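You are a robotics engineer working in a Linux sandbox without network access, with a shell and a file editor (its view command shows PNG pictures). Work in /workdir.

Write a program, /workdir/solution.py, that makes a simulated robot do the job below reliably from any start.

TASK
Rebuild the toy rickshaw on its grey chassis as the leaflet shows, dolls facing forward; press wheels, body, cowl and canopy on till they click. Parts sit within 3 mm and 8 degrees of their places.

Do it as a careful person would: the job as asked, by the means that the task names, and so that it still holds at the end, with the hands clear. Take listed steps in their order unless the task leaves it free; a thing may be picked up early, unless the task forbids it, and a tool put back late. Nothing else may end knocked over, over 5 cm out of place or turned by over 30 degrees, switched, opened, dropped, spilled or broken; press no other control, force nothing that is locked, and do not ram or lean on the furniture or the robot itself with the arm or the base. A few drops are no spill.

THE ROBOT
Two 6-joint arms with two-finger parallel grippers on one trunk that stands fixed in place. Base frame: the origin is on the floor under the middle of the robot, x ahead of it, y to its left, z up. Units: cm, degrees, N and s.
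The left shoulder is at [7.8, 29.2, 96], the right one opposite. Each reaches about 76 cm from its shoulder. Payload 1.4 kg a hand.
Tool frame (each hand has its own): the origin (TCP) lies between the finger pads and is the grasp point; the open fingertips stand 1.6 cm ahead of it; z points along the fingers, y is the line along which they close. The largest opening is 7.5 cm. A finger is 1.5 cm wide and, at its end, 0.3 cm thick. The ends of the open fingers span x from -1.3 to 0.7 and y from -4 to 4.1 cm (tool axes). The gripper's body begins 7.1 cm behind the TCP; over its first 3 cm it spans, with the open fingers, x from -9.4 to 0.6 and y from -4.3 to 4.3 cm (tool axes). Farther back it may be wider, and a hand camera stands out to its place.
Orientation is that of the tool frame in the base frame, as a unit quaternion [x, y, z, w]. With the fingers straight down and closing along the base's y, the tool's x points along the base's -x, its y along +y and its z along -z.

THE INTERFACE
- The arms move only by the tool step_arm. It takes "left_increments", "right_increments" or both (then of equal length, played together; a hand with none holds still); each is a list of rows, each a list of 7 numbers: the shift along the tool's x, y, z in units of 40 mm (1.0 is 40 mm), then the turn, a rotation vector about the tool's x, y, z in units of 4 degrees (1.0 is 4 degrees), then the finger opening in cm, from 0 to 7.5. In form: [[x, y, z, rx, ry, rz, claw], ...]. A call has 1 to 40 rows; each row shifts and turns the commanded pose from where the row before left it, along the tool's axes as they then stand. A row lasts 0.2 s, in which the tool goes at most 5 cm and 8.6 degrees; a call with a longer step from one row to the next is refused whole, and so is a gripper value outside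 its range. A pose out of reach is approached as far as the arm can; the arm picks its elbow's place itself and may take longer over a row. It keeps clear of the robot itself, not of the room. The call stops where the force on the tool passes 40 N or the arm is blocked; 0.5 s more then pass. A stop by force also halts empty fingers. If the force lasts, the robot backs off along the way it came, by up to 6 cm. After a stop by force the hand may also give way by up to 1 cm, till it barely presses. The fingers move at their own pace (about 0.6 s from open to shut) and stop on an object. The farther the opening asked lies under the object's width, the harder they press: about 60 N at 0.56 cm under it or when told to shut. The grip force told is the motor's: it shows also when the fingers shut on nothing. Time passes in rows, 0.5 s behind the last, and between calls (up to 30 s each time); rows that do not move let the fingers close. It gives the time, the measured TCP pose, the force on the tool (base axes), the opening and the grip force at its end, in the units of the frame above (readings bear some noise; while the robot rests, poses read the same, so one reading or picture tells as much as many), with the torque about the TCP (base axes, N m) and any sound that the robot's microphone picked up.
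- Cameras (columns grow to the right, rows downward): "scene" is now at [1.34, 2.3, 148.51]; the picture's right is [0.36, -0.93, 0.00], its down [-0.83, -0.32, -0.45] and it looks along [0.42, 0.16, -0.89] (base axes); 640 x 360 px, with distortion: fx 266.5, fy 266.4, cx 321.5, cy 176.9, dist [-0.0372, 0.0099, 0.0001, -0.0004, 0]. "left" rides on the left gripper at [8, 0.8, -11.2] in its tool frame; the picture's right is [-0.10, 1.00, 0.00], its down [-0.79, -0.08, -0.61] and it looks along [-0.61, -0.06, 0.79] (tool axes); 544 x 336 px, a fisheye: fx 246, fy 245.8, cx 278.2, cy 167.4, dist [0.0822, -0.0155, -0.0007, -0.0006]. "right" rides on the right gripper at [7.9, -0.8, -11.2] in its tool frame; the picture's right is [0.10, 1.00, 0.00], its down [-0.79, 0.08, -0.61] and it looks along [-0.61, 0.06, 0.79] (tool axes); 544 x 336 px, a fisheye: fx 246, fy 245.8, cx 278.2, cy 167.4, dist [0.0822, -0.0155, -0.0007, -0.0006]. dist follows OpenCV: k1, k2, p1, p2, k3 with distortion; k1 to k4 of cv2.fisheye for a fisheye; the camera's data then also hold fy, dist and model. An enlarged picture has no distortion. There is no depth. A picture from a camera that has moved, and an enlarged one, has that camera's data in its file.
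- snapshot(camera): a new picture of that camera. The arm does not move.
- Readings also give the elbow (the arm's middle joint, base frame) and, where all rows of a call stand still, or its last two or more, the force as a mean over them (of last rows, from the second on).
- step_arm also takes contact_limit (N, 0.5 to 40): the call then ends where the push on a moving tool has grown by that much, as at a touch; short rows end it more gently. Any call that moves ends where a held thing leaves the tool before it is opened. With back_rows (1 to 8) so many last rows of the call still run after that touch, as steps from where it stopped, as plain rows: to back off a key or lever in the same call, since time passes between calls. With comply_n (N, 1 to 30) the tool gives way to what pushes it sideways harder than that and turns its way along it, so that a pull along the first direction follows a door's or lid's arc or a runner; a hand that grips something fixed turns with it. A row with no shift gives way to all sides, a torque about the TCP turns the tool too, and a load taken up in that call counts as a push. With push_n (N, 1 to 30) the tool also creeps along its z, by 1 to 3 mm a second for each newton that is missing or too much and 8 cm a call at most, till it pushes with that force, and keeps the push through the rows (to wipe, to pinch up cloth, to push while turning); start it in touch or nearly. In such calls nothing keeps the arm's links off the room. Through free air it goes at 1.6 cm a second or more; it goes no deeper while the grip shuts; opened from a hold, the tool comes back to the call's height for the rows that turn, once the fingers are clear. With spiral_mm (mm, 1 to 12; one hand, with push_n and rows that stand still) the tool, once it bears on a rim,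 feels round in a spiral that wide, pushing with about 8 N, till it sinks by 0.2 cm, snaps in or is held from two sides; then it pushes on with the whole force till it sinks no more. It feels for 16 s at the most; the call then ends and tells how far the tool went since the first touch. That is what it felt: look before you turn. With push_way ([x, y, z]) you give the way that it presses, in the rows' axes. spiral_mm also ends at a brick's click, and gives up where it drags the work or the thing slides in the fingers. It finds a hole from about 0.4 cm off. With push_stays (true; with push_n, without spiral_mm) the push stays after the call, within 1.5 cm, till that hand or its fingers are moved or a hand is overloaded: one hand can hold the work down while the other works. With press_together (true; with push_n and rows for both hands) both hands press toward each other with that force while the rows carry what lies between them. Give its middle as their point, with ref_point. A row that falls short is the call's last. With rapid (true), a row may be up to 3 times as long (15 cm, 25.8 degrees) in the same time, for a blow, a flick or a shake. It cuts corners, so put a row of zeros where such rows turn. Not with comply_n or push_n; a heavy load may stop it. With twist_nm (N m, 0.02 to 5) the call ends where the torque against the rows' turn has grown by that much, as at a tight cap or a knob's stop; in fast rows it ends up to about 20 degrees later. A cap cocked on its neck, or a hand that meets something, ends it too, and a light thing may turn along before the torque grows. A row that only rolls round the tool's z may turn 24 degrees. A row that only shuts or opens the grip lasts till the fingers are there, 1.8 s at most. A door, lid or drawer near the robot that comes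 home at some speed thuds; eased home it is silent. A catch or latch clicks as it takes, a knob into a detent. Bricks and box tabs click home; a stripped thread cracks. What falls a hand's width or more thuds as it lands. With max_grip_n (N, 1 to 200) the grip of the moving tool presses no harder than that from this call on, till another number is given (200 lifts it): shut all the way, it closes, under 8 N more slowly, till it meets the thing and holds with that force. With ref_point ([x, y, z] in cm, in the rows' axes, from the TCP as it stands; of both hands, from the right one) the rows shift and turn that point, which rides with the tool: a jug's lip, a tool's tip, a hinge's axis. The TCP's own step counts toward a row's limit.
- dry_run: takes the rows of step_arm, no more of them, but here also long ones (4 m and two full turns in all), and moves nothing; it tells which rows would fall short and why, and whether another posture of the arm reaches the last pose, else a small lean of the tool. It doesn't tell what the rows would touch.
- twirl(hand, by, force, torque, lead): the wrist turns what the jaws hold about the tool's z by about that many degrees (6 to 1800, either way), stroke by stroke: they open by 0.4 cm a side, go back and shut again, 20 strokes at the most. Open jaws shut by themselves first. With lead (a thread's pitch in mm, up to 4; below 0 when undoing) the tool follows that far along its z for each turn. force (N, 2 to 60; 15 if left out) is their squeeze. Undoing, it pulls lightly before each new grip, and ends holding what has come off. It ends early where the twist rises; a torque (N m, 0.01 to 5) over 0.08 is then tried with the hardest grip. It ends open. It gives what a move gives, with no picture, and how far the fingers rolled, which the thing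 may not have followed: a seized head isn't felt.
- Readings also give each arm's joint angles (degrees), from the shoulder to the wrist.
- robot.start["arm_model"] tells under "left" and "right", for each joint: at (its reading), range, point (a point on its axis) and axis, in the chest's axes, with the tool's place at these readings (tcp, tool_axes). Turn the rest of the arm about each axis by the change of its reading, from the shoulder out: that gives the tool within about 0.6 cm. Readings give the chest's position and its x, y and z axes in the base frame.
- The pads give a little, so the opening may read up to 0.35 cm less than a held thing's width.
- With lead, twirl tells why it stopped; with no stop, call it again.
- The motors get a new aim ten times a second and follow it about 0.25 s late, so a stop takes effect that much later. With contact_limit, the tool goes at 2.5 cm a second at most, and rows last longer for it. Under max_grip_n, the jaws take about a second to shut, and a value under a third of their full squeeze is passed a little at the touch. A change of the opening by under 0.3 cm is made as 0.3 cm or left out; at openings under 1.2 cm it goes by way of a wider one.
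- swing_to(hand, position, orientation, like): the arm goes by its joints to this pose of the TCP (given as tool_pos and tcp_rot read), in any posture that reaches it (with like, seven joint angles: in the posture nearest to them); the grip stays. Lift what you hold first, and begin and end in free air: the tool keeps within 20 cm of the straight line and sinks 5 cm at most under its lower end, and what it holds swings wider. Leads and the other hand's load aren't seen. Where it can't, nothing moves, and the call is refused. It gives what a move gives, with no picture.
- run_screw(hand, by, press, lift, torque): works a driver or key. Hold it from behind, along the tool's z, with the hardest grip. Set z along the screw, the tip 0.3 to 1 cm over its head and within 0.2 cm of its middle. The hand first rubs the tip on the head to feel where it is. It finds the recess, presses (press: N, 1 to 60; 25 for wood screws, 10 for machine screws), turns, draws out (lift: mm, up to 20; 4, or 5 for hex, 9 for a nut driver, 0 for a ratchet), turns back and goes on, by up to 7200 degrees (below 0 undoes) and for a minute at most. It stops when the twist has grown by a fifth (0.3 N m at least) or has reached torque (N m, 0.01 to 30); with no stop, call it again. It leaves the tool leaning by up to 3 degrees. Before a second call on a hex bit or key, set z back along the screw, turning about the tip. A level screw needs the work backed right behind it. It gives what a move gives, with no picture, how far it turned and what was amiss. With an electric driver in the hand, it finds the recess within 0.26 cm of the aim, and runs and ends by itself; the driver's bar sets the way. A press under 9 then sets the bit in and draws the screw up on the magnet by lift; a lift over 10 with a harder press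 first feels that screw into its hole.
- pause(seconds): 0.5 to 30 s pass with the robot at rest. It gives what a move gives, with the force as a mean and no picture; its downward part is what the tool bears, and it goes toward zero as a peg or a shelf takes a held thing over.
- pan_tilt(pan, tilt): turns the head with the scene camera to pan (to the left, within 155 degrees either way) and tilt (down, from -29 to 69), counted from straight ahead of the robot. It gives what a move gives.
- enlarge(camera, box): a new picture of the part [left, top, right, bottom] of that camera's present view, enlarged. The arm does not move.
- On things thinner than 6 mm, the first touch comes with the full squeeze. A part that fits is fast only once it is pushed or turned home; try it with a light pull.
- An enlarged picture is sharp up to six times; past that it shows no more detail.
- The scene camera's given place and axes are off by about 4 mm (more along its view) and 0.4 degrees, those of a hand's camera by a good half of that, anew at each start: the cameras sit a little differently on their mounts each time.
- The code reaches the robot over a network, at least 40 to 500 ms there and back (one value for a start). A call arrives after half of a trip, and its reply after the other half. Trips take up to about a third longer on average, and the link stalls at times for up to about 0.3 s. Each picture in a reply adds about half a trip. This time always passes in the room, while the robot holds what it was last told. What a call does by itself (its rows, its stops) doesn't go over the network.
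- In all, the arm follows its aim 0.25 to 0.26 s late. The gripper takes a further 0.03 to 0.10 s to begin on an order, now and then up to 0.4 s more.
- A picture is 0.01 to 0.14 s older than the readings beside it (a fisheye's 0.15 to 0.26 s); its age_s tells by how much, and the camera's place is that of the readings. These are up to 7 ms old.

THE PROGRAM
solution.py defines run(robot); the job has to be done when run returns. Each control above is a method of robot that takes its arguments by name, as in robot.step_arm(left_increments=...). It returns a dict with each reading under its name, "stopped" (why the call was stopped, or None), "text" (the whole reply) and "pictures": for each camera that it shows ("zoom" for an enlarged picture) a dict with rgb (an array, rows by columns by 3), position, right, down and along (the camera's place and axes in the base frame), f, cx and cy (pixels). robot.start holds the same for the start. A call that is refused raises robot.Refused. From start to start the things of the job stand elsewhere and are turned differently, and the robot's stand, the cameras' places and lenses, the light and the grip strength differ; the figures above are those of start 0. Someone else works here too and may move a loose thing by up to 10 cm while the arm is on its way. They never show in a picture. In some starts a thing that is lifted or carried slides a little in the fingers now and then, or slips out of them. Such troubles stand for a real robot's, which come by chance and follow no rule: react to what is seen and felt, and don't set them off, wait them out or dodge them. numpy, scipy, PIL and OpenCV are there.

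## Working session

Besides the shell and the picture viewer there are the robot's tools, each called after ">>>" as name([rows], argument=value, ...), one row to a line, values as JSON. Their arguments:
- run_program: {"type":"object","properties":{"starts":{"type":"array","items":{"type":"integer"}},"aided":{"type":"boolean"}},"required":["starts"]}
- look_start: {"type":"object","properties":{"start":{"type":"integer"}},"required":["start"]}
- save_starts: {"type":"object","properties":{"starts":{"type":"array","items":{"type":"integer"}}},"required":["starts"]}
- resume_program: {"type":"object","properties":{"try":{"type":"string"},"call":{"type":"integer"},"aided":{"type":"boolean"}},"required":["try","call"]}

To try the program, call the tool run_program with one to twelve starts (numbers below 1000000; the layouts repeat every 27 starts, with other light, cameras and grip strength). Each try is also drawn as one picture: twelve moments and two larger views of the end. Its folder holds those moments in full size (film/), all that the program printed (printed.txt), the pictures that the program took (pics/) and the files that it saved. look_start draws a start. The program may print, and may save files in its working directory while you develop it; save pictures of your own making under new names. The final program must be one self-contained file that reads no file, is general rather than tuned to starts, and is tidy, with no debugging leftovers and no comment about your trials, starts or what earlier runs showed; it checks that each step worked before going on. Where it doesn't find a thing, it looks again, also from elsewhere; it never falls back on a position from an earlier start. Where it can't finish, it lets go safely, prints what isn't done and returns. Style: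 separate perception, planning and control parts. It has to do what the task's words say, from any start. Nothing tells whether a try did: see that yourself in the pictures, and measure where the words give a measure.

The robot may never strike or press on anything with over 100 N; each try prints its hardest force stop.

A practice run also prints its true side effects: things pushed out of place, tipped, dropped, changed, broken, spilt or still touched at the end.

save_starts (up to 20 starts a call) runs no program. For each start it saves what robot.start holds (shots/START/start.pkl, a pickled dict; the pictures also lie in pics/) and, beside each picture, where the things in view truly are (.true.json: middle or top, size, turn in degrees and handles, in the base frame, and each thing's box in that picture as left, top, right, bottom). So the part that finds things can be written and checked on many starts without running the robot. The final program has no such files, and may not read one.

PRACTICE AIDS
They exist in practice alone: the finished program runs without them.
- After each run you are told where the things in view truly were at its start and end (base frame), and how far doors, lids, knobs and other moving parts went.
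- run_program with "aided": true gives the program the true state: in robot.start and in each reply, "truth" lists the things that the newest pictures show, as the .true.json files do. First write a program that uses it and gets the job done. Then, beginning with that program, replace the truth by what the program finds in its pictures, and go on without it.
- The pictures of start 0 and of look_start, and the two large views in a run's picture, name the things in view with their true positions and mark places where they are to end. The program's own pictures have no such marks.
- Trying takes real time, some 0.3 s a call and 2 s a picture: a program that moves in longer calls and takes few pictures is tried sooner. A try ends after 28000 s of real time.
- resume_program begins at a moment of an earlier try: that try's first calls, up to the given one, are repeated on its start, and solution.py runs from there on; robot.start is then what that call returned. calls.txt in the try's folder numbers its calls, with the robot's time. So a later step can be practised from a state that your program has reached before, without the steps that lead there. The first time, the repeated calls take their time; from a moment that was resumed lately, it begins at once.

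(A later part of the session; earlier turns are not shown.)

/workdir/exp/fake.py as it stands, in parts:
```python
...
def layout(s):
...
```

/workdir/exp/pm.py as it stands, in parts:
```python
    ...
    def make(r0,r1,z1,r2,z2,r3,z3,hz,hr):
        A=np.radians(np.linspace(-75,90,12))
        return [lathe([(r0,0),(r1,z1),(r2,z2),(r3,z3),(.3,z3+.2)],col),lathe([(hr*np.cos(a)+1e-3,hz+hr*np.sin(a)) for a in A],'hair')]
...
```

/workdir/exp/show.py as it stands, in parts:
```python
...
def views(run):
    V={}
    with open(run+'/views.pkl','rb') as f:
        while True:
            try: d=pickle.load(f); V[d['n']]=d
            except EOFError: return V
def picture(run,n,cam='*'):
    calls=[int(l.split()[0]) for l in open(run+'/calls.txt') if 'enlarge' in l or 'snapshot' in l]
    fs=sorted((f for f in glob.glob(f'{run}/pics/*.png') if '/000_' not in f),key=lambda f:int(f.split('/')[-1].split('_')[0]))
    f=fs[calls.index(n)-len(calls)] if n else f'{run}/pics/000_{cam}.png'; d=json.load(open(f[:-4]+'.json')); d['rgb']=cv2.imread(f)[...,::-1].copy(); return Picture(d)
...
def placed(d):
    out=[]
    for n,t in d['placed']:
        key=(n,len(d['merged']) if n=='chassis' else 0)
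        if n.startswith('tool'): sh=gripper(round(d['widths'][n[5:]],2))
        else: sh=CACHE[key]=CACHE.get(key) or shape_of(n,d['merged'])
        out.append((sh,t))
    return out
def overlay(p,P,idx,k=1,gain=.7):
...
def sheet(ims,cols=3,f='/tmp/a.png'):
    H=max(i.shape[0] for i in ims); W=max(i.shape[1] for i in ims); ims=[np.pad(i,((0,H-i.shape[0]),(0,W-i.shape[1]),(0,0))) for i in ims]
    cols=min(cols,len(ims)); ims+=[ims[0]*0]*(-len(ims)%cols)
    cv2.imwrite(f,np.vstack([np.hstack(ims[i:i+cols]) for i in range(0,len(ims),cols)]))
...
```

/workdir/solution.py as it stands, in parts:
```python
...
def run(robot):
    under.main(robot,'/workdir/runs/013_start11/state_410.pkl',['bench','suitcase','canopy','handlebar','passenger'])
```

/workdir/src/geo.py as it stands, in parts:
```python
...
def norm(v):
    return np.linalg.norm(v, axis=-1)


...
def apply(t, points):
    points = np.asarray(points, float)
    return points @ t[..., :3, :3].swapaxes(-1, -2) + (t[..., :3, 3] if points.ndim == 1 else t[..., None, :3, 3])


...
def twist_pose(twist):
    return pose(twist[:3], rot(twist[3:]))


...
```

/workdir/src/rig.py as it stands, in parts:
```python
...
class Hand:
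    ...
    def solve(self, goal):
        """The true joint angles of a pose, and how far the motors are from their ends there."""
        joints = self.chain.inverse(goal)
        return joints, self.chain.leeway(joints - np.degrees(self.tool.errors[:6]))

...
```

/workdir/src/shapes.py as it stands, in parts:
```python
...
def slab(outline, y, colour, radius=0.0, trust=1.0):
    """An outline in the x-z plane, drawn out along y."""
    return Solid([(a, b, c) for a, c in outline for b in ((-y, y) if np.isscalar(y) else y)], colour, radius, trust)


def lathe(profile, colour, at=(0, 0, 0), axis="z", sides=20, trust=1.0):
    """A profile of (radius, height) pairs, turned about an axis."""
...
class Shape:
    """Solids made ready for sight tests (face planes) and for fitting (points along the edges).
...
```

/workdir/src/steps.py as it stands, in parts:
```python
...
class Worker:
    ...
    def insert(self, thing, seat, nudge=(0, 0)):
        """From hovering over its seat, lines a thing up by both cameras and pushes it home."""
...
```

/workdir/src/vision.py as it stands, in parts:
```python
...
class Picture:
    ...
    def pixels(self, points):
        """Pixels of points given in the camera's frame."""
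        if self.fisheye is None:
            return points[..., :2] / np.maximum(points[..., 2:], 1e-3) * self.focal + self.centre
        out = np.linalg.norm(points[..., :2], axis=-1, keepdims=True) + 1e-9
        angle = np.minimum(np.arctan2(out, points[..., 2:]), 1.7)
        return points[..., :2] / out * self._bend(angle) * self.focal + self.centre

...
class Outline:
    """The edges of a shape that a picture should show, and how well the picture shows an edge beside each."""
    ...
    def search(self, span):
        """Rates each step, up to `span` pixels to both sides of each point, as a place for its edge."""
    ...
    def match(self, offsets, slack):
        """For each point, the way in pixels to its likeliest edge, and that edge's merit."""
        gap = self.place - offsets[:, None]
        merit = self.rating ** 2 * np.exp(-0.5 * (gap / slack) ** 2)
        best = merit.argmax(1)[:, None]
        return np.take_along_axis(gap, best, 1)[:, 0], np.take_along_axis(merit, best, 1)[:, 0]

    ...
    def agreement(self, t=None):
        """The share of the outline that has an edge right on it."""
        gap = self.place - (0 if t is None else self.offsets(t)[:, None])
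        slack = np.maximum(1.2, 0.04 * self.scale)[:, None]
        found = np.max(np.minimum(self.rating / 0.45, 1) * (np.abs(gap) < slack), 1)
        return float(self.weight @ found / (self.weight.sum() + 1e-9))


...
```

View /tmp/a.png

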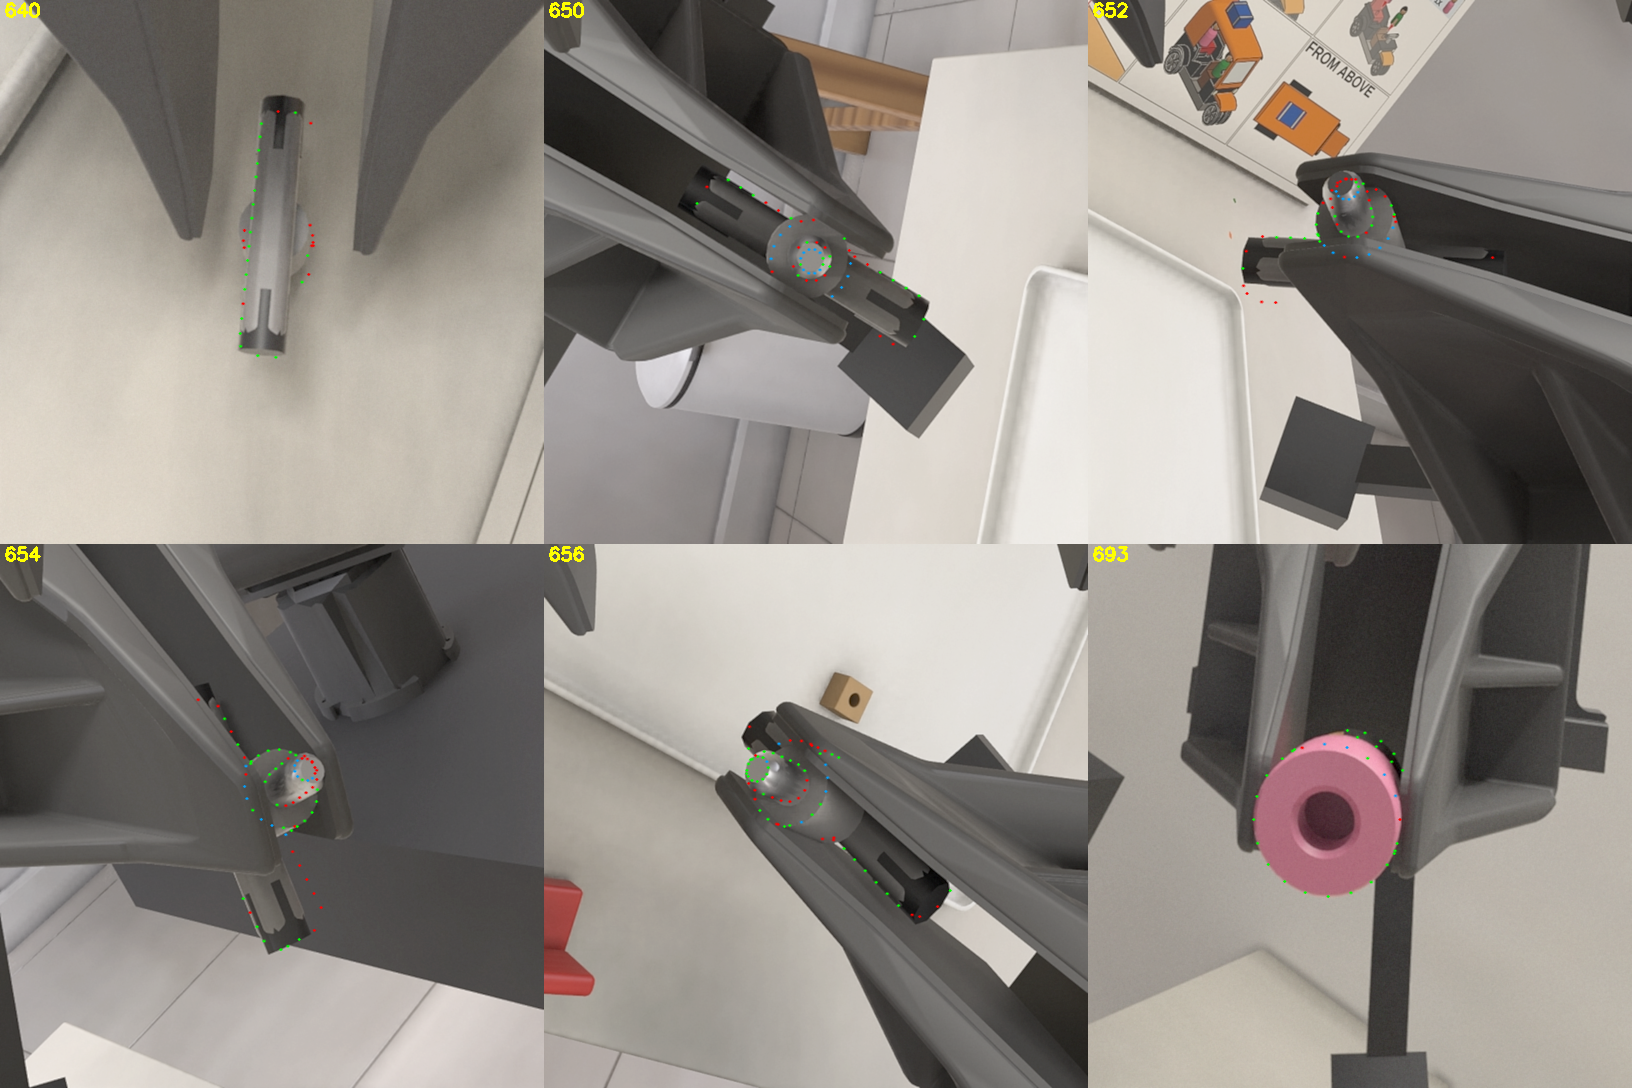

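```bash
cd /workdir && sed -n 40,88p exp/dev.py | cut -c1-220; cat exp/fake.py | sed -n 1,50p | cut -c1-220; python - <<'E'
import sys; sys.path.insert(0,'exp')
from show import *
from collections import Counter
for r in ('013_start11','013_start13','014_start11'):
    V=views('/workdir/runs/'+r); print(r,Counter(d['placed'][i][0] for d in V.values() for i in d['things']))
E
```

```text
    im=p.sample(p.pixels(apply(inv(p.pose)@T,P)),p.rgb)[...,::-1]
    im=(255*(im/255.)**(1/gain)).astype(np.uint8).copy()
    for a in range(int(np.ceil(ur[0])),int(ur[1])+1):
        x=int(round((a-ur[0])*k)); im[::3,min(x,im.shape[1]-1)]=(255,255,0); cv2.putText(im,str(a),(x+2,12),0,.4,(0,255,255))
    for a in range(int(np.ceil(vr[0])),int(vr[1])+1):
        y=int(round((vr[1]-a)*k)); im[min(y,im.shape[0]-1),::3]=(255,255,0); cv2.putText(im,str(a),(2,y-2),0,.4,(0,255,255))
    return im
def fitcam(p,b,scenery=(),span=1.5,cm=1.,deg=5.):
    """fit the camera pose to a fixed body"""
    sc=[b,*scenery]
    slide(p,b,sc,span,True)
    at=inv(p.pose)@b.pose@shift(*b.shape.middle)
    return adjust([(p,b)],[p],[Tie(None,p,p.pose@at,cm,deg,at)],sc,(0.4,0.25,0.15,0.08,0.04))[0]
def fitparams(make,par,free,pics,T=np.eye(4),iters=4,sig=0.15,slacks=(0.12,0.08,0.05,0.04,0.03,0.03)):
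    """refine shape parameters and the cameras; the body stays at T"""
    p0=dict(par)
    for it in range(iters):
        sh=Shape(make(**par),0.12); b=Body(sh,T); n=len(free); N=n+6*len(pics)
        H=np.eye(N)*1e-2; g=np.zeros(N)
        base=make(**par); var=[]
        for k in free:
            q=dict(par); q[k]+=1e-3; var.append(make(**q))
        # motion of each sample = least squares affine motion of its solid's nearest points
        D=np.zeros((len(sh.point),n,3)); DR=np.zeros((len(sh.point),n))
        for si,s in enumerate(base):
            idx=np.flatnonzero(sh.owner==si)
            if not len(idx): continue
            rel=s.points[None]-sh.point[idx][:,None]; al=np.einsum('nvk,nk->nv',rel,sh.tangent[idx])
            off=np.linalg.norm(rel-al[...,None]*sh.tangent[idx][:,None],axis=2)
            ia=np.where((off<1e-5)&(al>0),al,1e9).argmin(1); ib=np.where((off<1e-5)&(al<0),-al,1e9).argmin(1)
            r=np.arange(len(idx)); wa=-al[r,ib]/(al[r,ia]-al[r,ib]+1e-12)
            for j,v in enumerate(var):
                d=(v[si].points-s.points)/1e-3
                D[idx,j]=d[ia]*wa[:,None]+d[ib]*(1-wa[:,None]); DR[idx,j]=(v[si].radius-s.radius)/1e-3
        ag=[]
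        for i,p in enumerate(pics):
            o=outline_of(p,b,[b]+getattr(p,'scenery',[]),1500); sl=slacks[min(it,len(slacks)-1)]*np.median(o.scale); o.search(3*sl)
            gap,m=o.match(np.zeros(len(o)),sl); root=np.sqrt(m*o.weight); ag.append(round(o.agreement(),2))
            Jm=np.zeros((len(o),N)); Jm[:,:n]=np.einsum('njk,nk->nj',D[o.index],o.local_normal)+DR[o.index]
            Jm[:,n+6*i:n+6*i+6]=np.hstack([o.local_normal,np.cross(o.local_point,o.local_normal)])
            Jm*=(root*o.scale)[:,None]; H+=Jm.T@Jm; g+=Jm.T@(root*gap)
            for a in range(6): H[n+6*i+a,n+6*i+a]+=1/(1. if a<3 else 0.05)**2
        for j,k in enumerate(free): H[j,j]+=1/sig**2; g[j]+=(p0[k]-par[k])/sig**2
        st=np.linalg.solve(H,g)
        for j,k in enumerate(free): par[k]+=st[j]
        for i,p in enumerate(pics): p.pose=T@inv(twist_pose(st[n+6*i:n+6*i+6]))@inv(T)@p.pose
    sd=np.sqrt(np.diag(np.linalg.inv(H)))
    print(ag,' '.join(f'{k}={par[k]:.3f}({sd[j]:.2f})' for j,k in enumerate(free)))
    return Body(Shape(make(**par)),T)
"""kinematic stand-in for the robot: rows are followed exactly, no pictures"""
import sys,pickle,json,time
sys.path.insert(0,'/workdir/src'); sys.path.insert(0,'/workdir/exp')
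from job import *
from scipy.spatial import Delaunay
np.set_printoptions(precision=2,suppress=True,linewidth=200)
NAMES={'rickshaw chassis':'chassis','rear bench':'bench','passenger doll':'passenger','driver seat':'seat','driver doll':'driver','handlebar':'handlebar','toy suitcase':'suitcase',
 'rickshaw wheel':'wheel','rear body':'body','front cowl':'cowl','rickshaw canopy':'canopy','white parts tray':'white','cream parts tray':'cream'}
def true_pose(t,shape):
    T=shift(*t['centre'])@turn('z',t['yaw'])
    if t['tilt']>60: T=T@turn('y',90)
    return T@shift(*-shape.middle)
def layout(s):
    T={}
    for c in ('left','right','scene'):
        for t in json.load(open(f'/workdir/shots/{s}/pics/000_{c}.true.json'))['things']: T[(t['name'],tuple(t['centre']))]=t
    T=list(T.values()); names=[t['name'] for t in T]; Z=list(layout(0)) if s else T
    def rel(a,b):
        A,B=[[t for t in Z if t['name']==n][0] for n in (a,b)]; mine=[t for t in T if t['name']==b][0]
        c=apply(shift(*mine['centre'])@turn('z',mine['yaw']-B['yaw']),np.array(A['centre'])-B['centre']); T.append(dict(A,centre=c,yaw=A['yaw']+mine['yaw']-B['yaw']))
    if 'cream parts tray' not in names: rel('cream parts tray','rear body')
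    if 'white parts tray' not in names: rel('white parts tray','front cowl')
    if names.count('rickshaw wheel')<4:
        T=[t for t in T if t['name']!='rickshaw wheel']; B=[t for t in Z if t['name']=='rear body'][0]; mine=[t for t in T if t['name']=='rear body'][0]
        for A in Z:
            if A['name']=='rickshaw wheel': T.append(dict(A,centre=apply(shift(*mine['centre'])@turn('z',mine['yaw']-B['yaw']),np.array(A['centre'])-B['centre'])))
    if 'handlebar' not in names: rel('handlebar','front cowl')
    return T
def inform(job,truth,cm=(.15,.15,.05),deg=(.3,.3,2),strip=12):
    rig=job.rig; wheels=list(job.wheels); trays=[]
    for t in truth:
        n=NAMES.get(t['name'])
        if n is None: continue
        th=wheels.pop() if n=='wheel' else job.parts[n] if n in job.parts else Thing(rig,n,TRAY)
        if th.shape is TRAY: trays.append(th)
        th.place(rig.table,inv(rig.table.pose)@true_pose(t,th.shape),spread(cm,deg)); th.found=True
        if n=='white': white=th
    back=max(23.8,*[apply(inv(white.pose),p.middle)[1]+9.65+2 for p in job.parts.values() if p.found and abs(apply(inv(white.pose),p.middle)[0])<18])
    L=Thing(rig,'leaflet',LEAFLET); L.place(rig.table,shift(z=-white.local[2,3])@white.local@shift(0,back,0)@turn('z',90),spread(0,0)); L.found=True
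    for t in truth:
        if 'leaflet' in t['name']: L.place(rig.table,shift(*t['centre'][:2],0)@turn('z',t['yaw']+90),spread(0,0))
    rig.belief.tell(None,rig.table,shift(0,0,74),.02,1)
    g=GROUND
    c=np.vstack([apply(t.pose,[(a*20,b,0) for a in(-1,1) for b in(-11-strip,15)])[:,:2] for t in trays]); E=ConvexHull(c).equations
    rig.ground=np.minimum(-(g@E[:,:2].T+E[:,2]).max(-1),g[...,0]-16)
class Fake:
    def __init__(s,n):
        s.start=pickle.load(open(f'/workdir/shots/{n}/start.pkl','rb')); s.r=dict(s.start); s.ch={k:Chain(s.start,k) for k in('left','right')}; s.clock=0; s.n=0; s.pics=0
        s.T={k:s.ch[k].pose(np.array(s.r[k+'_joint angles'])[JOINTS]) for k in s.ch}; s.want=0; s.push=0
    def step_arm(s,**a):
013_start11 Counter({'chassis': 241, 'bench': 109, 'wheel': 44, 'canopy': 28, 'handlebar': 22, 'body': 21, 'seat': 17, 'cowl': 9, 'driver': 9, 'passenger': 9})
013_start13 Counter({'chassis': 248, 'bench': 147, 'wheel': 48, 'body': 37, 'cowl': 11, 'seat': 9})
014_start11 Counter({'suitcase': 26, 'bench': 25, 'canopy': 15, 'handlebar': 13, 'passenger': 10, 'tool_right': 1, 'tool_left': 1})
```

```bash
cd /workdir && cat > exp/refine.py <<'E'
"""joint fit of shape parameters and poses over recorded views"""
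from show import *
def collect(spec,name,merged=None):
    out=[]
    for a in spec.split():
        if '_' in a: run='/workdir/runs/'+a.replace('_','_start'); V=views(run); continue
        d=V[int(a)]; P=placed(d); i=[i for i in d['things'] if d['placed'][i][0]==name] or [i for i,x in enumerate(d['placed']) if x[0]==name]
        out.append([picture(run,int(a)),P[i[0]][1],[x for j,x in enumerate(P) if j!=i[0]],a])
    return out
def listing(run,name):
    V=views('/workdir/runs/'+run.replace('_','_start')); return [n for n,d in V.items() if any(d['placed'][i][0]==name for i in d['things'])]
def refine(make,par,free,data,alike=1,sig=0.15,slacks=(0.12,0.08,0.06,0.05,0.04,0.03,0.03)):
    p0=dict(par); free=free.split()
    for it,slack in enumerate(slacks):
        base=make(**par); sh=Shape(base,spacing=0.1,alike=alike); n=len(free); N=n+6*len(data); H=np.eye(N)*1e-2; g=np.zeros(N)
        var=[make(**{**par,k:par[k]+1e-3}) for k in free]
        D=np.zeros((len(sh.point),n,3)); DR=np.zeros((len(sh.point),n))
        for si,s in enumerate(base):
            idx=np.flatnonzero(sh.owner==si)
            if not len(idx): continue
            rel=s.points[None]-sh.point[idx][:,None]; al=np.einsum('nvk,nk->nv',rel,sh.tangent[idx])
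            off=np.linalg.norm(rel-al[...,None]*sh.tangent[idx][:,None],axis=2)
            ia=np.where((off<1e-5)&(al>0),al,1e9).argmin(1); ib=np.where((off<1e-5)&(al<0),-al,1e9).argmin(1)
            r=np.arange(len(idx)); wa=-al[r,ib]/(al[r,ia]-al[r,ib]+1e-12)
            for j,v in enumerate(var):
                d=(v[si].points-s.points)/1e-3
                D[idx,j]=d[ia]*wa[:,None]+d[ib]*(1-wa[:,None]); DR[idx,j]=(v[si].radius-s.radius)/1e-3
        ag=[]
        for i,(p,t,others,tag) in enumerate(data):
            o=Outline(p,sh,t,others,1200)
            if len(o)<6: ag.append(0); continue
            sl=max(1,slack*np.median(o.scale)); o.search(3*sl)
            gap,m=o.match(np.zeros(len(o)),sl); root=np.sqrt(m*o.weight); ag.append(round(o.agreement(),2))
            Jm=np.zeros((len(o),N)); Jm[:,:n]=np.einsum('njk,nk->nj',D[o.index],o.local_normal)+DR[o.index]
            Jm[:,n+6*i:n+6*i+6]=np.hstack([o.local_normal,np.cross(o.local_point,o.local_normal)])
            Jm*=(root*o.scale)[:,None]; H+=Jm.T@Jm; g+=Jm.T@(root*gap)
            for a in range(6): H[n+6*i+a,n+6*i+a]+=1/(.15 if a<3 else 0.03)**2
        for j,k in enumerate(free): H[j,j]+=1/sig**2; g[j]+=(p0[k]-par[k])/sig**2
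        st=np.linalg.solve(H,g)
        for j,k in enumerate(free): par[k]+=st[j]
        for i,d in enumerate(data): d[1]=d[1]@twist_pose(st[n+6*i:n+6*i+6])
    sd=np.sqrt(np.diag(np.linalg.inv(H)))
    print(ag,'mean',round(np.mean(ag),3)); print(' '.join(f'{k}={par[k]:.3f}({sd[j]:.2f})' for j,k in enumerate(free)))
    return Shape(make(**par),spacing=0.15,alike=alike)
def display(sh,data,k=1,cols=3,crop=0,gain=.7):
    ims=[]
    for p,t,others,tag in data:
        if crop:
            u=p.pixels(apply(t,sh.corners)); c=(u.max(0)+u.min(0))/2; half=(u.max(0)-u.min(0)).max()*.56; kk=crop/(2*half)
            im=overlay(p,[(sh,t),*others],[0],kk,gain)[::-1,::-1].copy(); im=cv2.getRectSubPix(im,(crop,crop),tuple(map(float,c*kk)))[::-1,::-1].copy()
        else: im=overlay(p,[(sh,t),*others],[0],k,gain)
        cv2.putText(im,tag,(4,16),0,.6,(0,255,255),2); ims.append(im)
    sheet(ims,cols)
E
python - <<'E' && echo ok
import sys; sys.path.insert(0,'exp')
from refine import *
print(listing('013_11','handlebar'),listing('013_11','canopy'),listing('014_11','canopy'),listing('013_11','body'),listing('013_13','body'))
d=collect('013_11 '+' '.join(map(str,listing('013_11','handlebar')[1:13])),'handlebar')
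display(HANDLEBAR,d,crop=400,cols=4,gain=.55)
E
```

```text
[761, 765, 767, 773, 779, 780, 782, 783, 830, 831, 833, 834, 881, 882, 884, 885, 932, 933, 935, 936, 949, 950] [1033, 1038, 1040, 1044, 1049, 1050, 1052, 1053, 1098, 1099, 1101, 1102, 1149, 1150, 1152, 1153, 1200, 1201, 1203, 1204, 1251, 1252, 1254, 1255, 1302, 1303, 1305, 1306] [581, 583, 589, 591, 593, 595, 597, 599, 601, 612, 615, 617, 623, 625, 636] [252, 254, 260, 266, 267, 269, 270, 280, 281, 283, 284, 295, 296, 298, 299, 309, 310, 312, 313, 334, 335] [272, 274, 279, 285, 286, 288, 289, 298, 299, 301, 302, 312, 313, 315, 316, 326, 327, 329, 330, 339, 340, 342, 343, 352, 353, 355, 356, 370, 371, 373, 374, 383, 384, 386, 387, 403, 404]
ok
```

View /tmp/a.png

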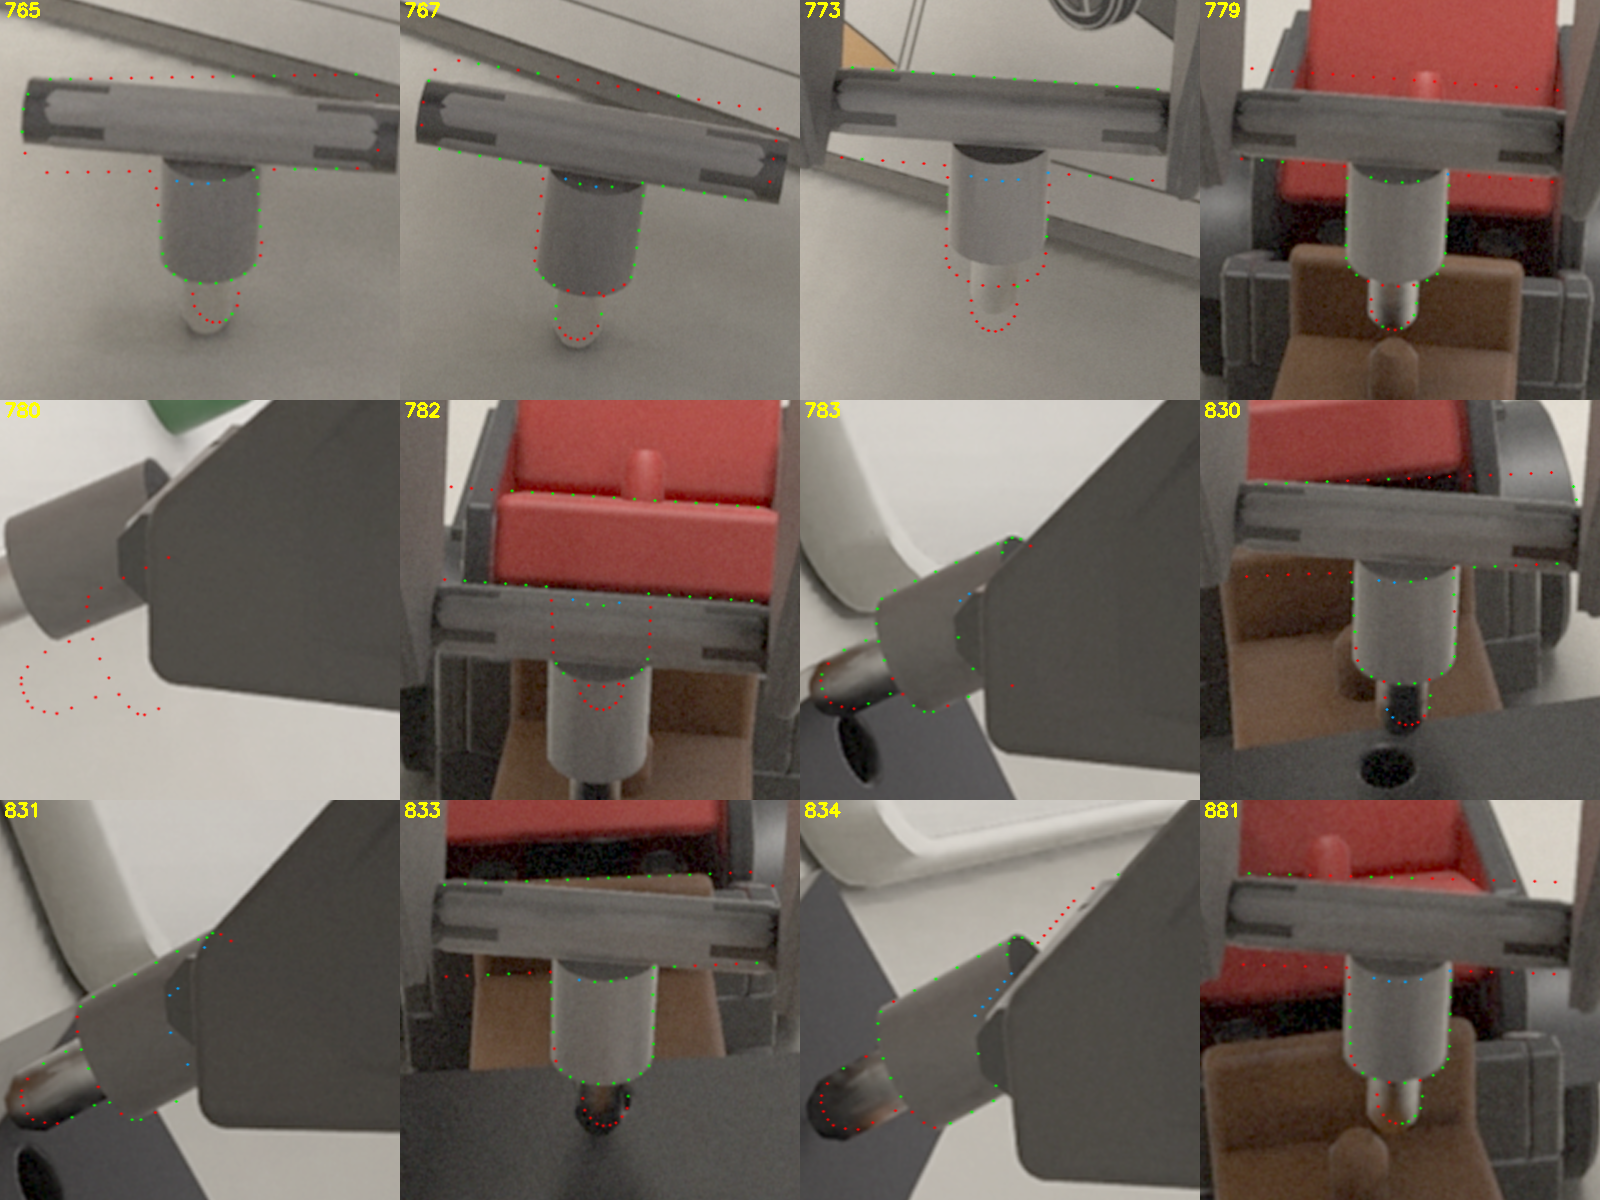

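```bash
cd /workdir && grep "grip 77" runs/013_start11/log.txt; python - <<'E' && echo ok
import sys; sys.path.insert(0,'exp')
from refine import *
def make(pl,pt,pr,ph,sr,sh,bz,br,by):
    A=np.radians(np.arange(8)*45+0)
    return [lathe([(pt,-pl),(pr,-pl+ph),(pr,0)],'steel',sides=12,trust=.5),lathe([(sr,0),(sr,sh)],'lead'),slab([(br*np.cos(a),bz+br*np.sin(a)) for a in A],by,'lead')]
for off in (0,22.5):
    def make(pl,pt,pr,ph,sr,sh,bz,br,by):
        A=np.radians(np.arange(8)*45+off)
        return [lathe([(pt,-pl),(pr,-pl+ph),(pr,0)],'steel',sides=12,trust=.5),lathe([(sr,0),(sr,sh)],'lead'),slab([(br*np.cos(a),bz+br*np.sin(a)) for a in A],by,'lead')]
    d=collect('013_11 765 767 773 779 830 833 881 783 831 834 014_11 640 646 650 652 654 656','handlebar')
    par=dict(pl=.85,pt=.17,pr=.25,ph=.1,sr=.48,sh=1.25,bz=1.55,br=.3,by=1.68)
    sh=refine(make,par,'pl pt pr sr sh bz br by',d,slacks=(.2,.15,.12,.1,.08,.06,.05,.04,.03,.03))
display(sh,d,crop=400,cols=4,gain=.55)
E
```

```text
    grip 771 right 0 -> 3.27 52.3 [0.5 0.6 0.6]
[0.97, 0.98, 0.95, 0.96, 0.79, 0.94, 0.82, 0.65, 0.82, 0.78, 0.81, 0.83, 0.86, 0.8, 0.85, 0.9] mean 0.857
pl=0.815(0.04) pt=0.225(0.01) pr=0.241(0.01) sr=0.492(0.00) sh=1.222(0.02) bz=1.508(0.02) br=0.333(0.00) by=1.781(0.01)
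[0.97, 0.97, 0.95, 0.96, 0.79, 0.93, 0.88, 0.67, 0.73, 0.73, 0.85, 0.86, 0.84, 0.79, 0.8, 0.92] mean 0.852
pl=0.814(0.04) pt=0.217(0.01) pr=0.242(0.01) sr=0.495(0.00) sh=1.202(0.02) bz=1.494(0.01) br=0.337(0.00) by=1.777(0.01)
ok
```

View /tmp/a.png

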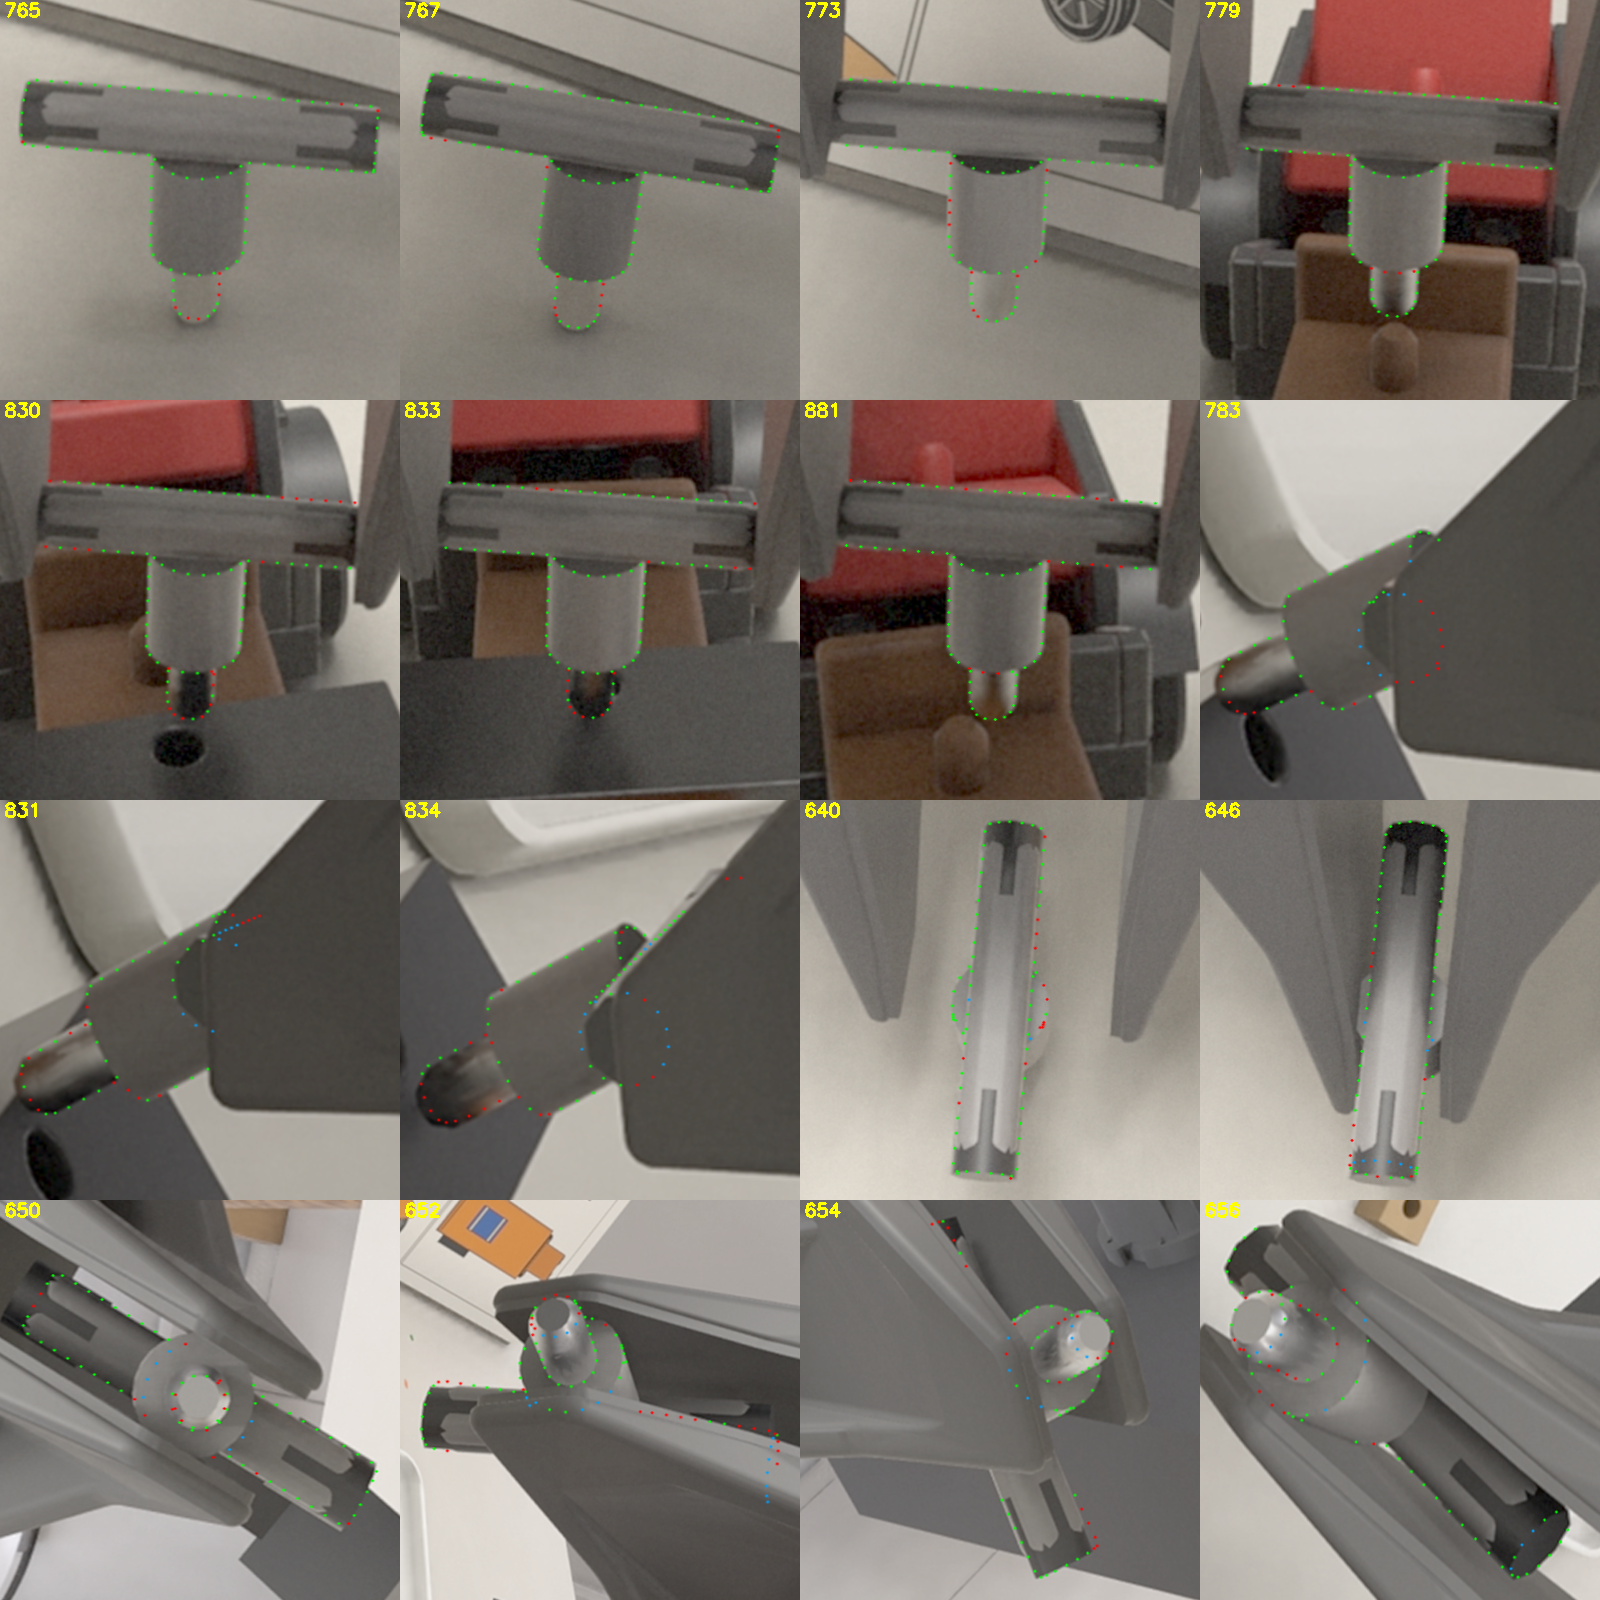

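```bash
cd /workdir && python - <<'E' && echo ok
import sys; sys.path.insert(0,'exp')
from refine import *
def make(pl,pt,pr,ph,sr,sh,bz,br,by):
    return [lathe([(pt,-pl),(pr,-pl+ph),(pr,0)],'steel',sides=12,trust=.5),lathe([(sr,0),(sr,sh)],'lead'),lathe([(br,-by),(br,by)],'lead',(0,0,bz),'y',12)]
d=collect('013_11 765 767 773 779 830 833 881 783 831 834 014_11 640 646 650 652 654 656','handlebar')
par=dict(pl=.9,pt=.15,pr=.24,ph=.13,sr=.475,sh=1.18,bz=1.46,br=.31,by=1.7)
sh=refine(make,par,'pl pr sr sh bz br',d,slacks=(.2,.15,.12,.1,.08,.06,.05,.04,.03,.03))
d=collect('013_11 1038 1040 1044 1049 1050 1053 014_11 581 583 593 595 597 599 612 615 623','canopy')
display(CANOPY,d,crop=400,cols=4,gain=.7)
E
```

```text
[0.97, 0.98, 0.95, 0.95, 0.78, 0.94, 0.86, 0.75, 0.83, 0.76, 0.8, 0.85, 0.85, 0.77, 0.71, 0.88] mean 0.852
pl=0.893(0.03) pr=0.233(0.01) sr=0.483(0.00) sh=1.194(0.02) bz=1.466(0.02) br=0.312(0.00)
ok
```

View /tmp/a.png

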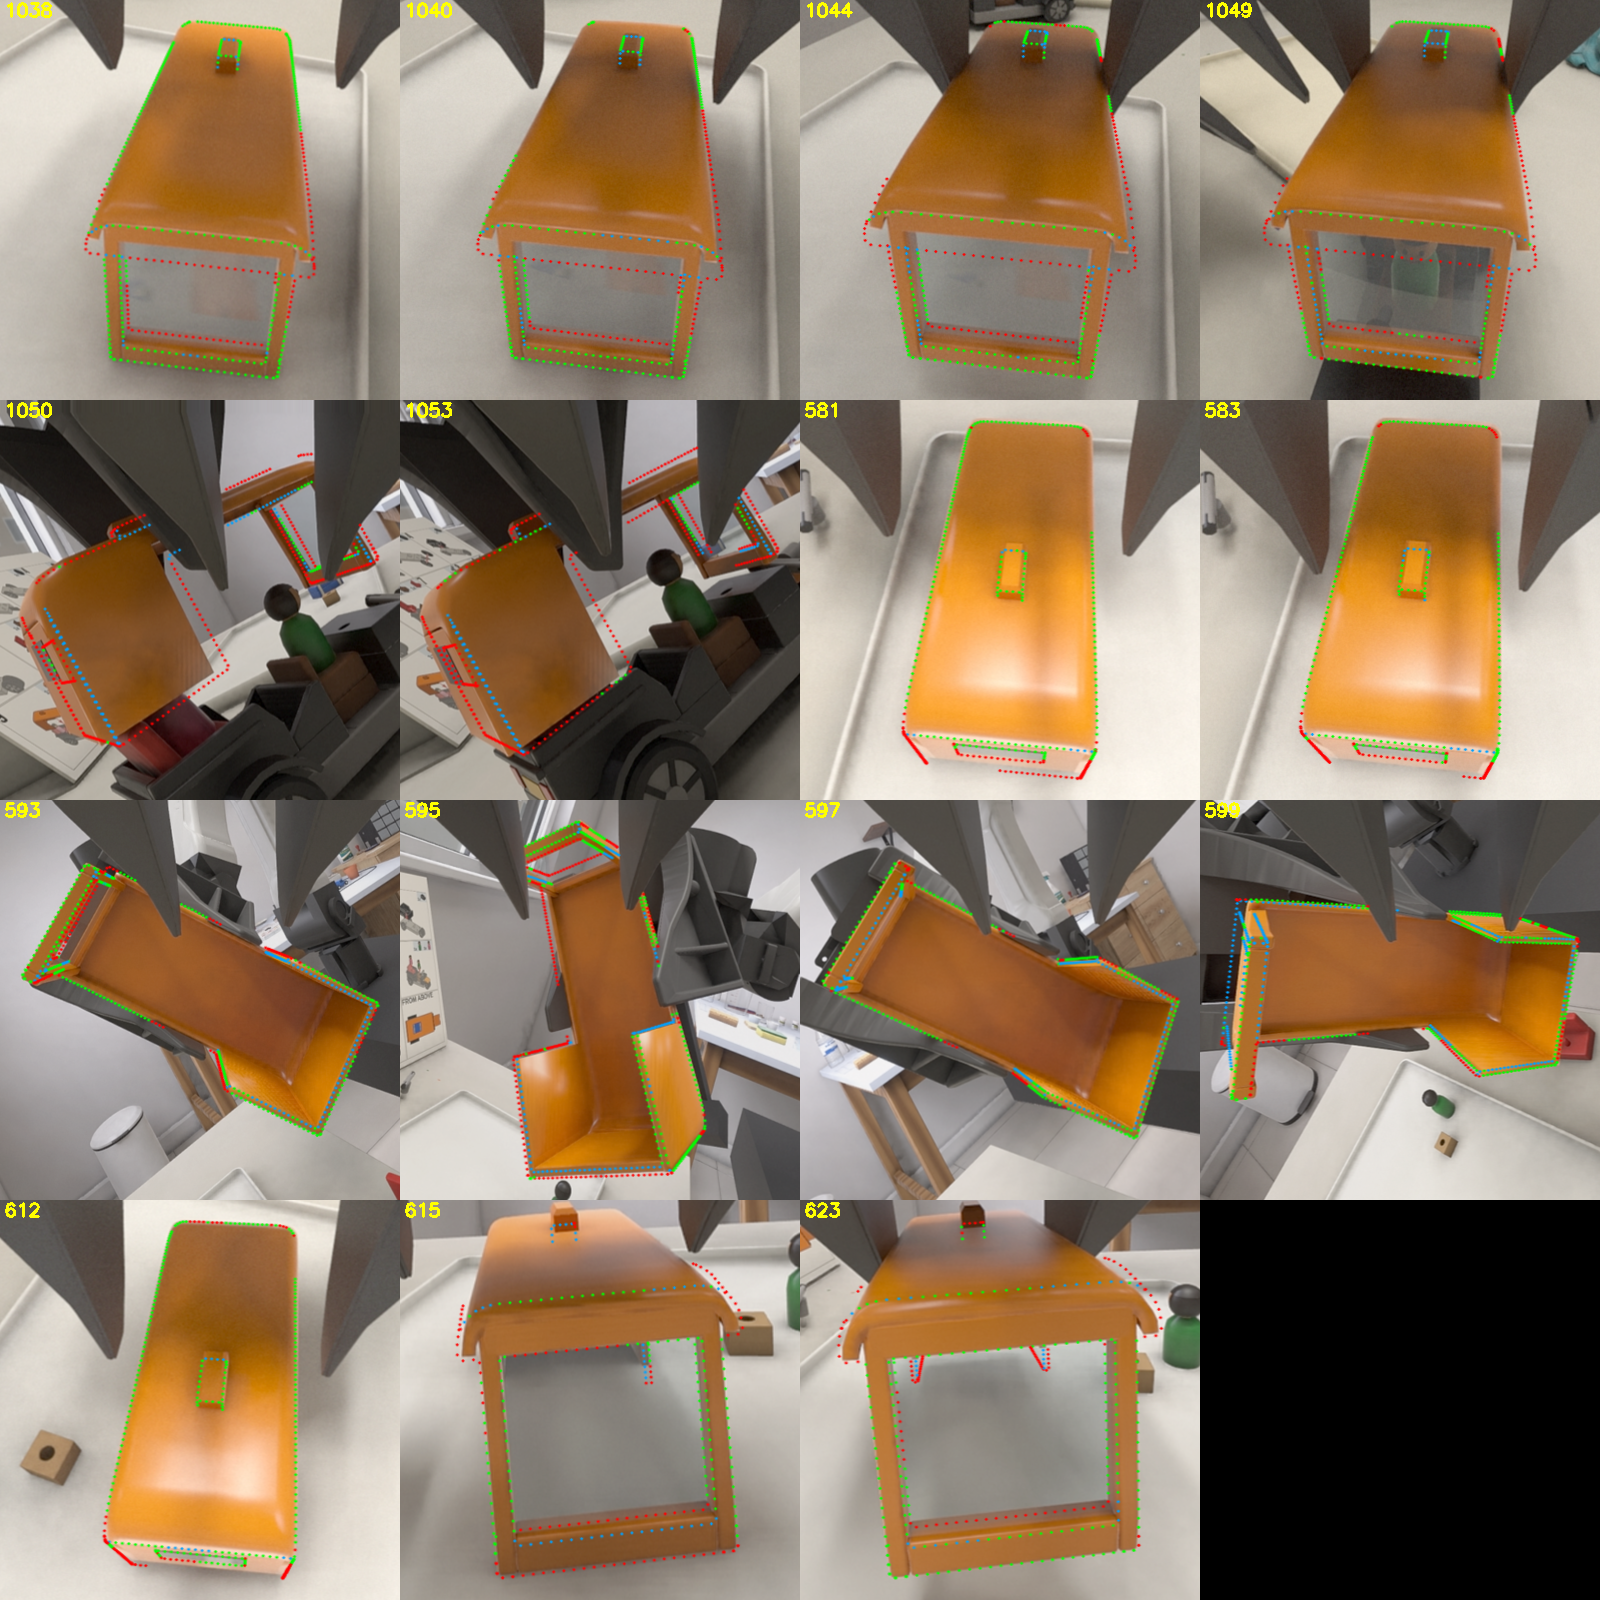

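```bash
cd /workdir && python - <<'E' && echo ok
import sys; sys.path.insert(0,'exp')
from refine import *
print({t['name']:t['size'] for t in layout(11)})
run='/workdir/runs/014_start11'; r2='/workdir/runs/013_start11'
sheet([overlay(picture(r,n),[],[],1.45) for r,n in((run,595),(run,599),(r2,1050),(run,623))],2)
E
ls runs/007_start0 | tr '\n' ' ' | cut -c1-1500
```

```text
{'rickshaw chassis': [15.7, 5.0, 2.0], 'rear bench': [2.9, 4.1, 4.0], 'passenger doll': [1.8, 1.8, 4.0], 'driver seat': [2.7, 3.0, 3.2], 'driver doll': [1.8, 1.8, 4.0], 'handlebar': [1.0, 3.4, 2.7], 'toy suitcase': [3.8, 2.6, 1.6], 'rickshaw wheel': [3.4, 3.4, 1.1], 'rear body': [7.3, 7.4, 3.2], 'front cowl': [5.3, 5.0, 2.7], 'rickshaw canopy': [13.2, 5.7, 6.4], 'white parts tray': [31.0, 22.0, 1.6], 'cream parts tray': [31.0, 22.0, 1.4]}
ok
calls.txt film film.png log.txt pics printed.txt solution.py v_be1.pkl v_be1.png v_be2.pkl v_be2.png v_be3.pkl v_be3.png v_be4.pkl v_be4.png v_bo1.pkl v_bo1.png v_bo2.pkl v_bo2.png v_bo3.pkl v_bo3.png v_ca1.pkl v_ca1.png v_ca2.pkl v_ca2.png v_ca3.pkl v_ca3.png v_ca4.pkl v_ca4.png v_co1.pkl v_co1.png v_co3.pkl v_co3.png v_co4.pkl v_co4.png v_dd0.pkl v_dd0.png v_dd1.pkl v_dd1.png v_dd2.pkl v_dd2.png v_dd3.pkl v_dd3.png v_hb1.pkl v_hb1.png v_hb2.pkl v_hb2.png v_pd1.pkl v_pd1.png v_pd2.pkl v_pd2.png v_pd3.pkl v_pd3.png v_se1.pkl v_se1.png v_se3.pkl v_se3.png v_se4.pkl v_se4.png v_su1.pkl v_su1.png v_su2.pkl v_su2.png v_wh1.pkl v_wh1.png 
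```

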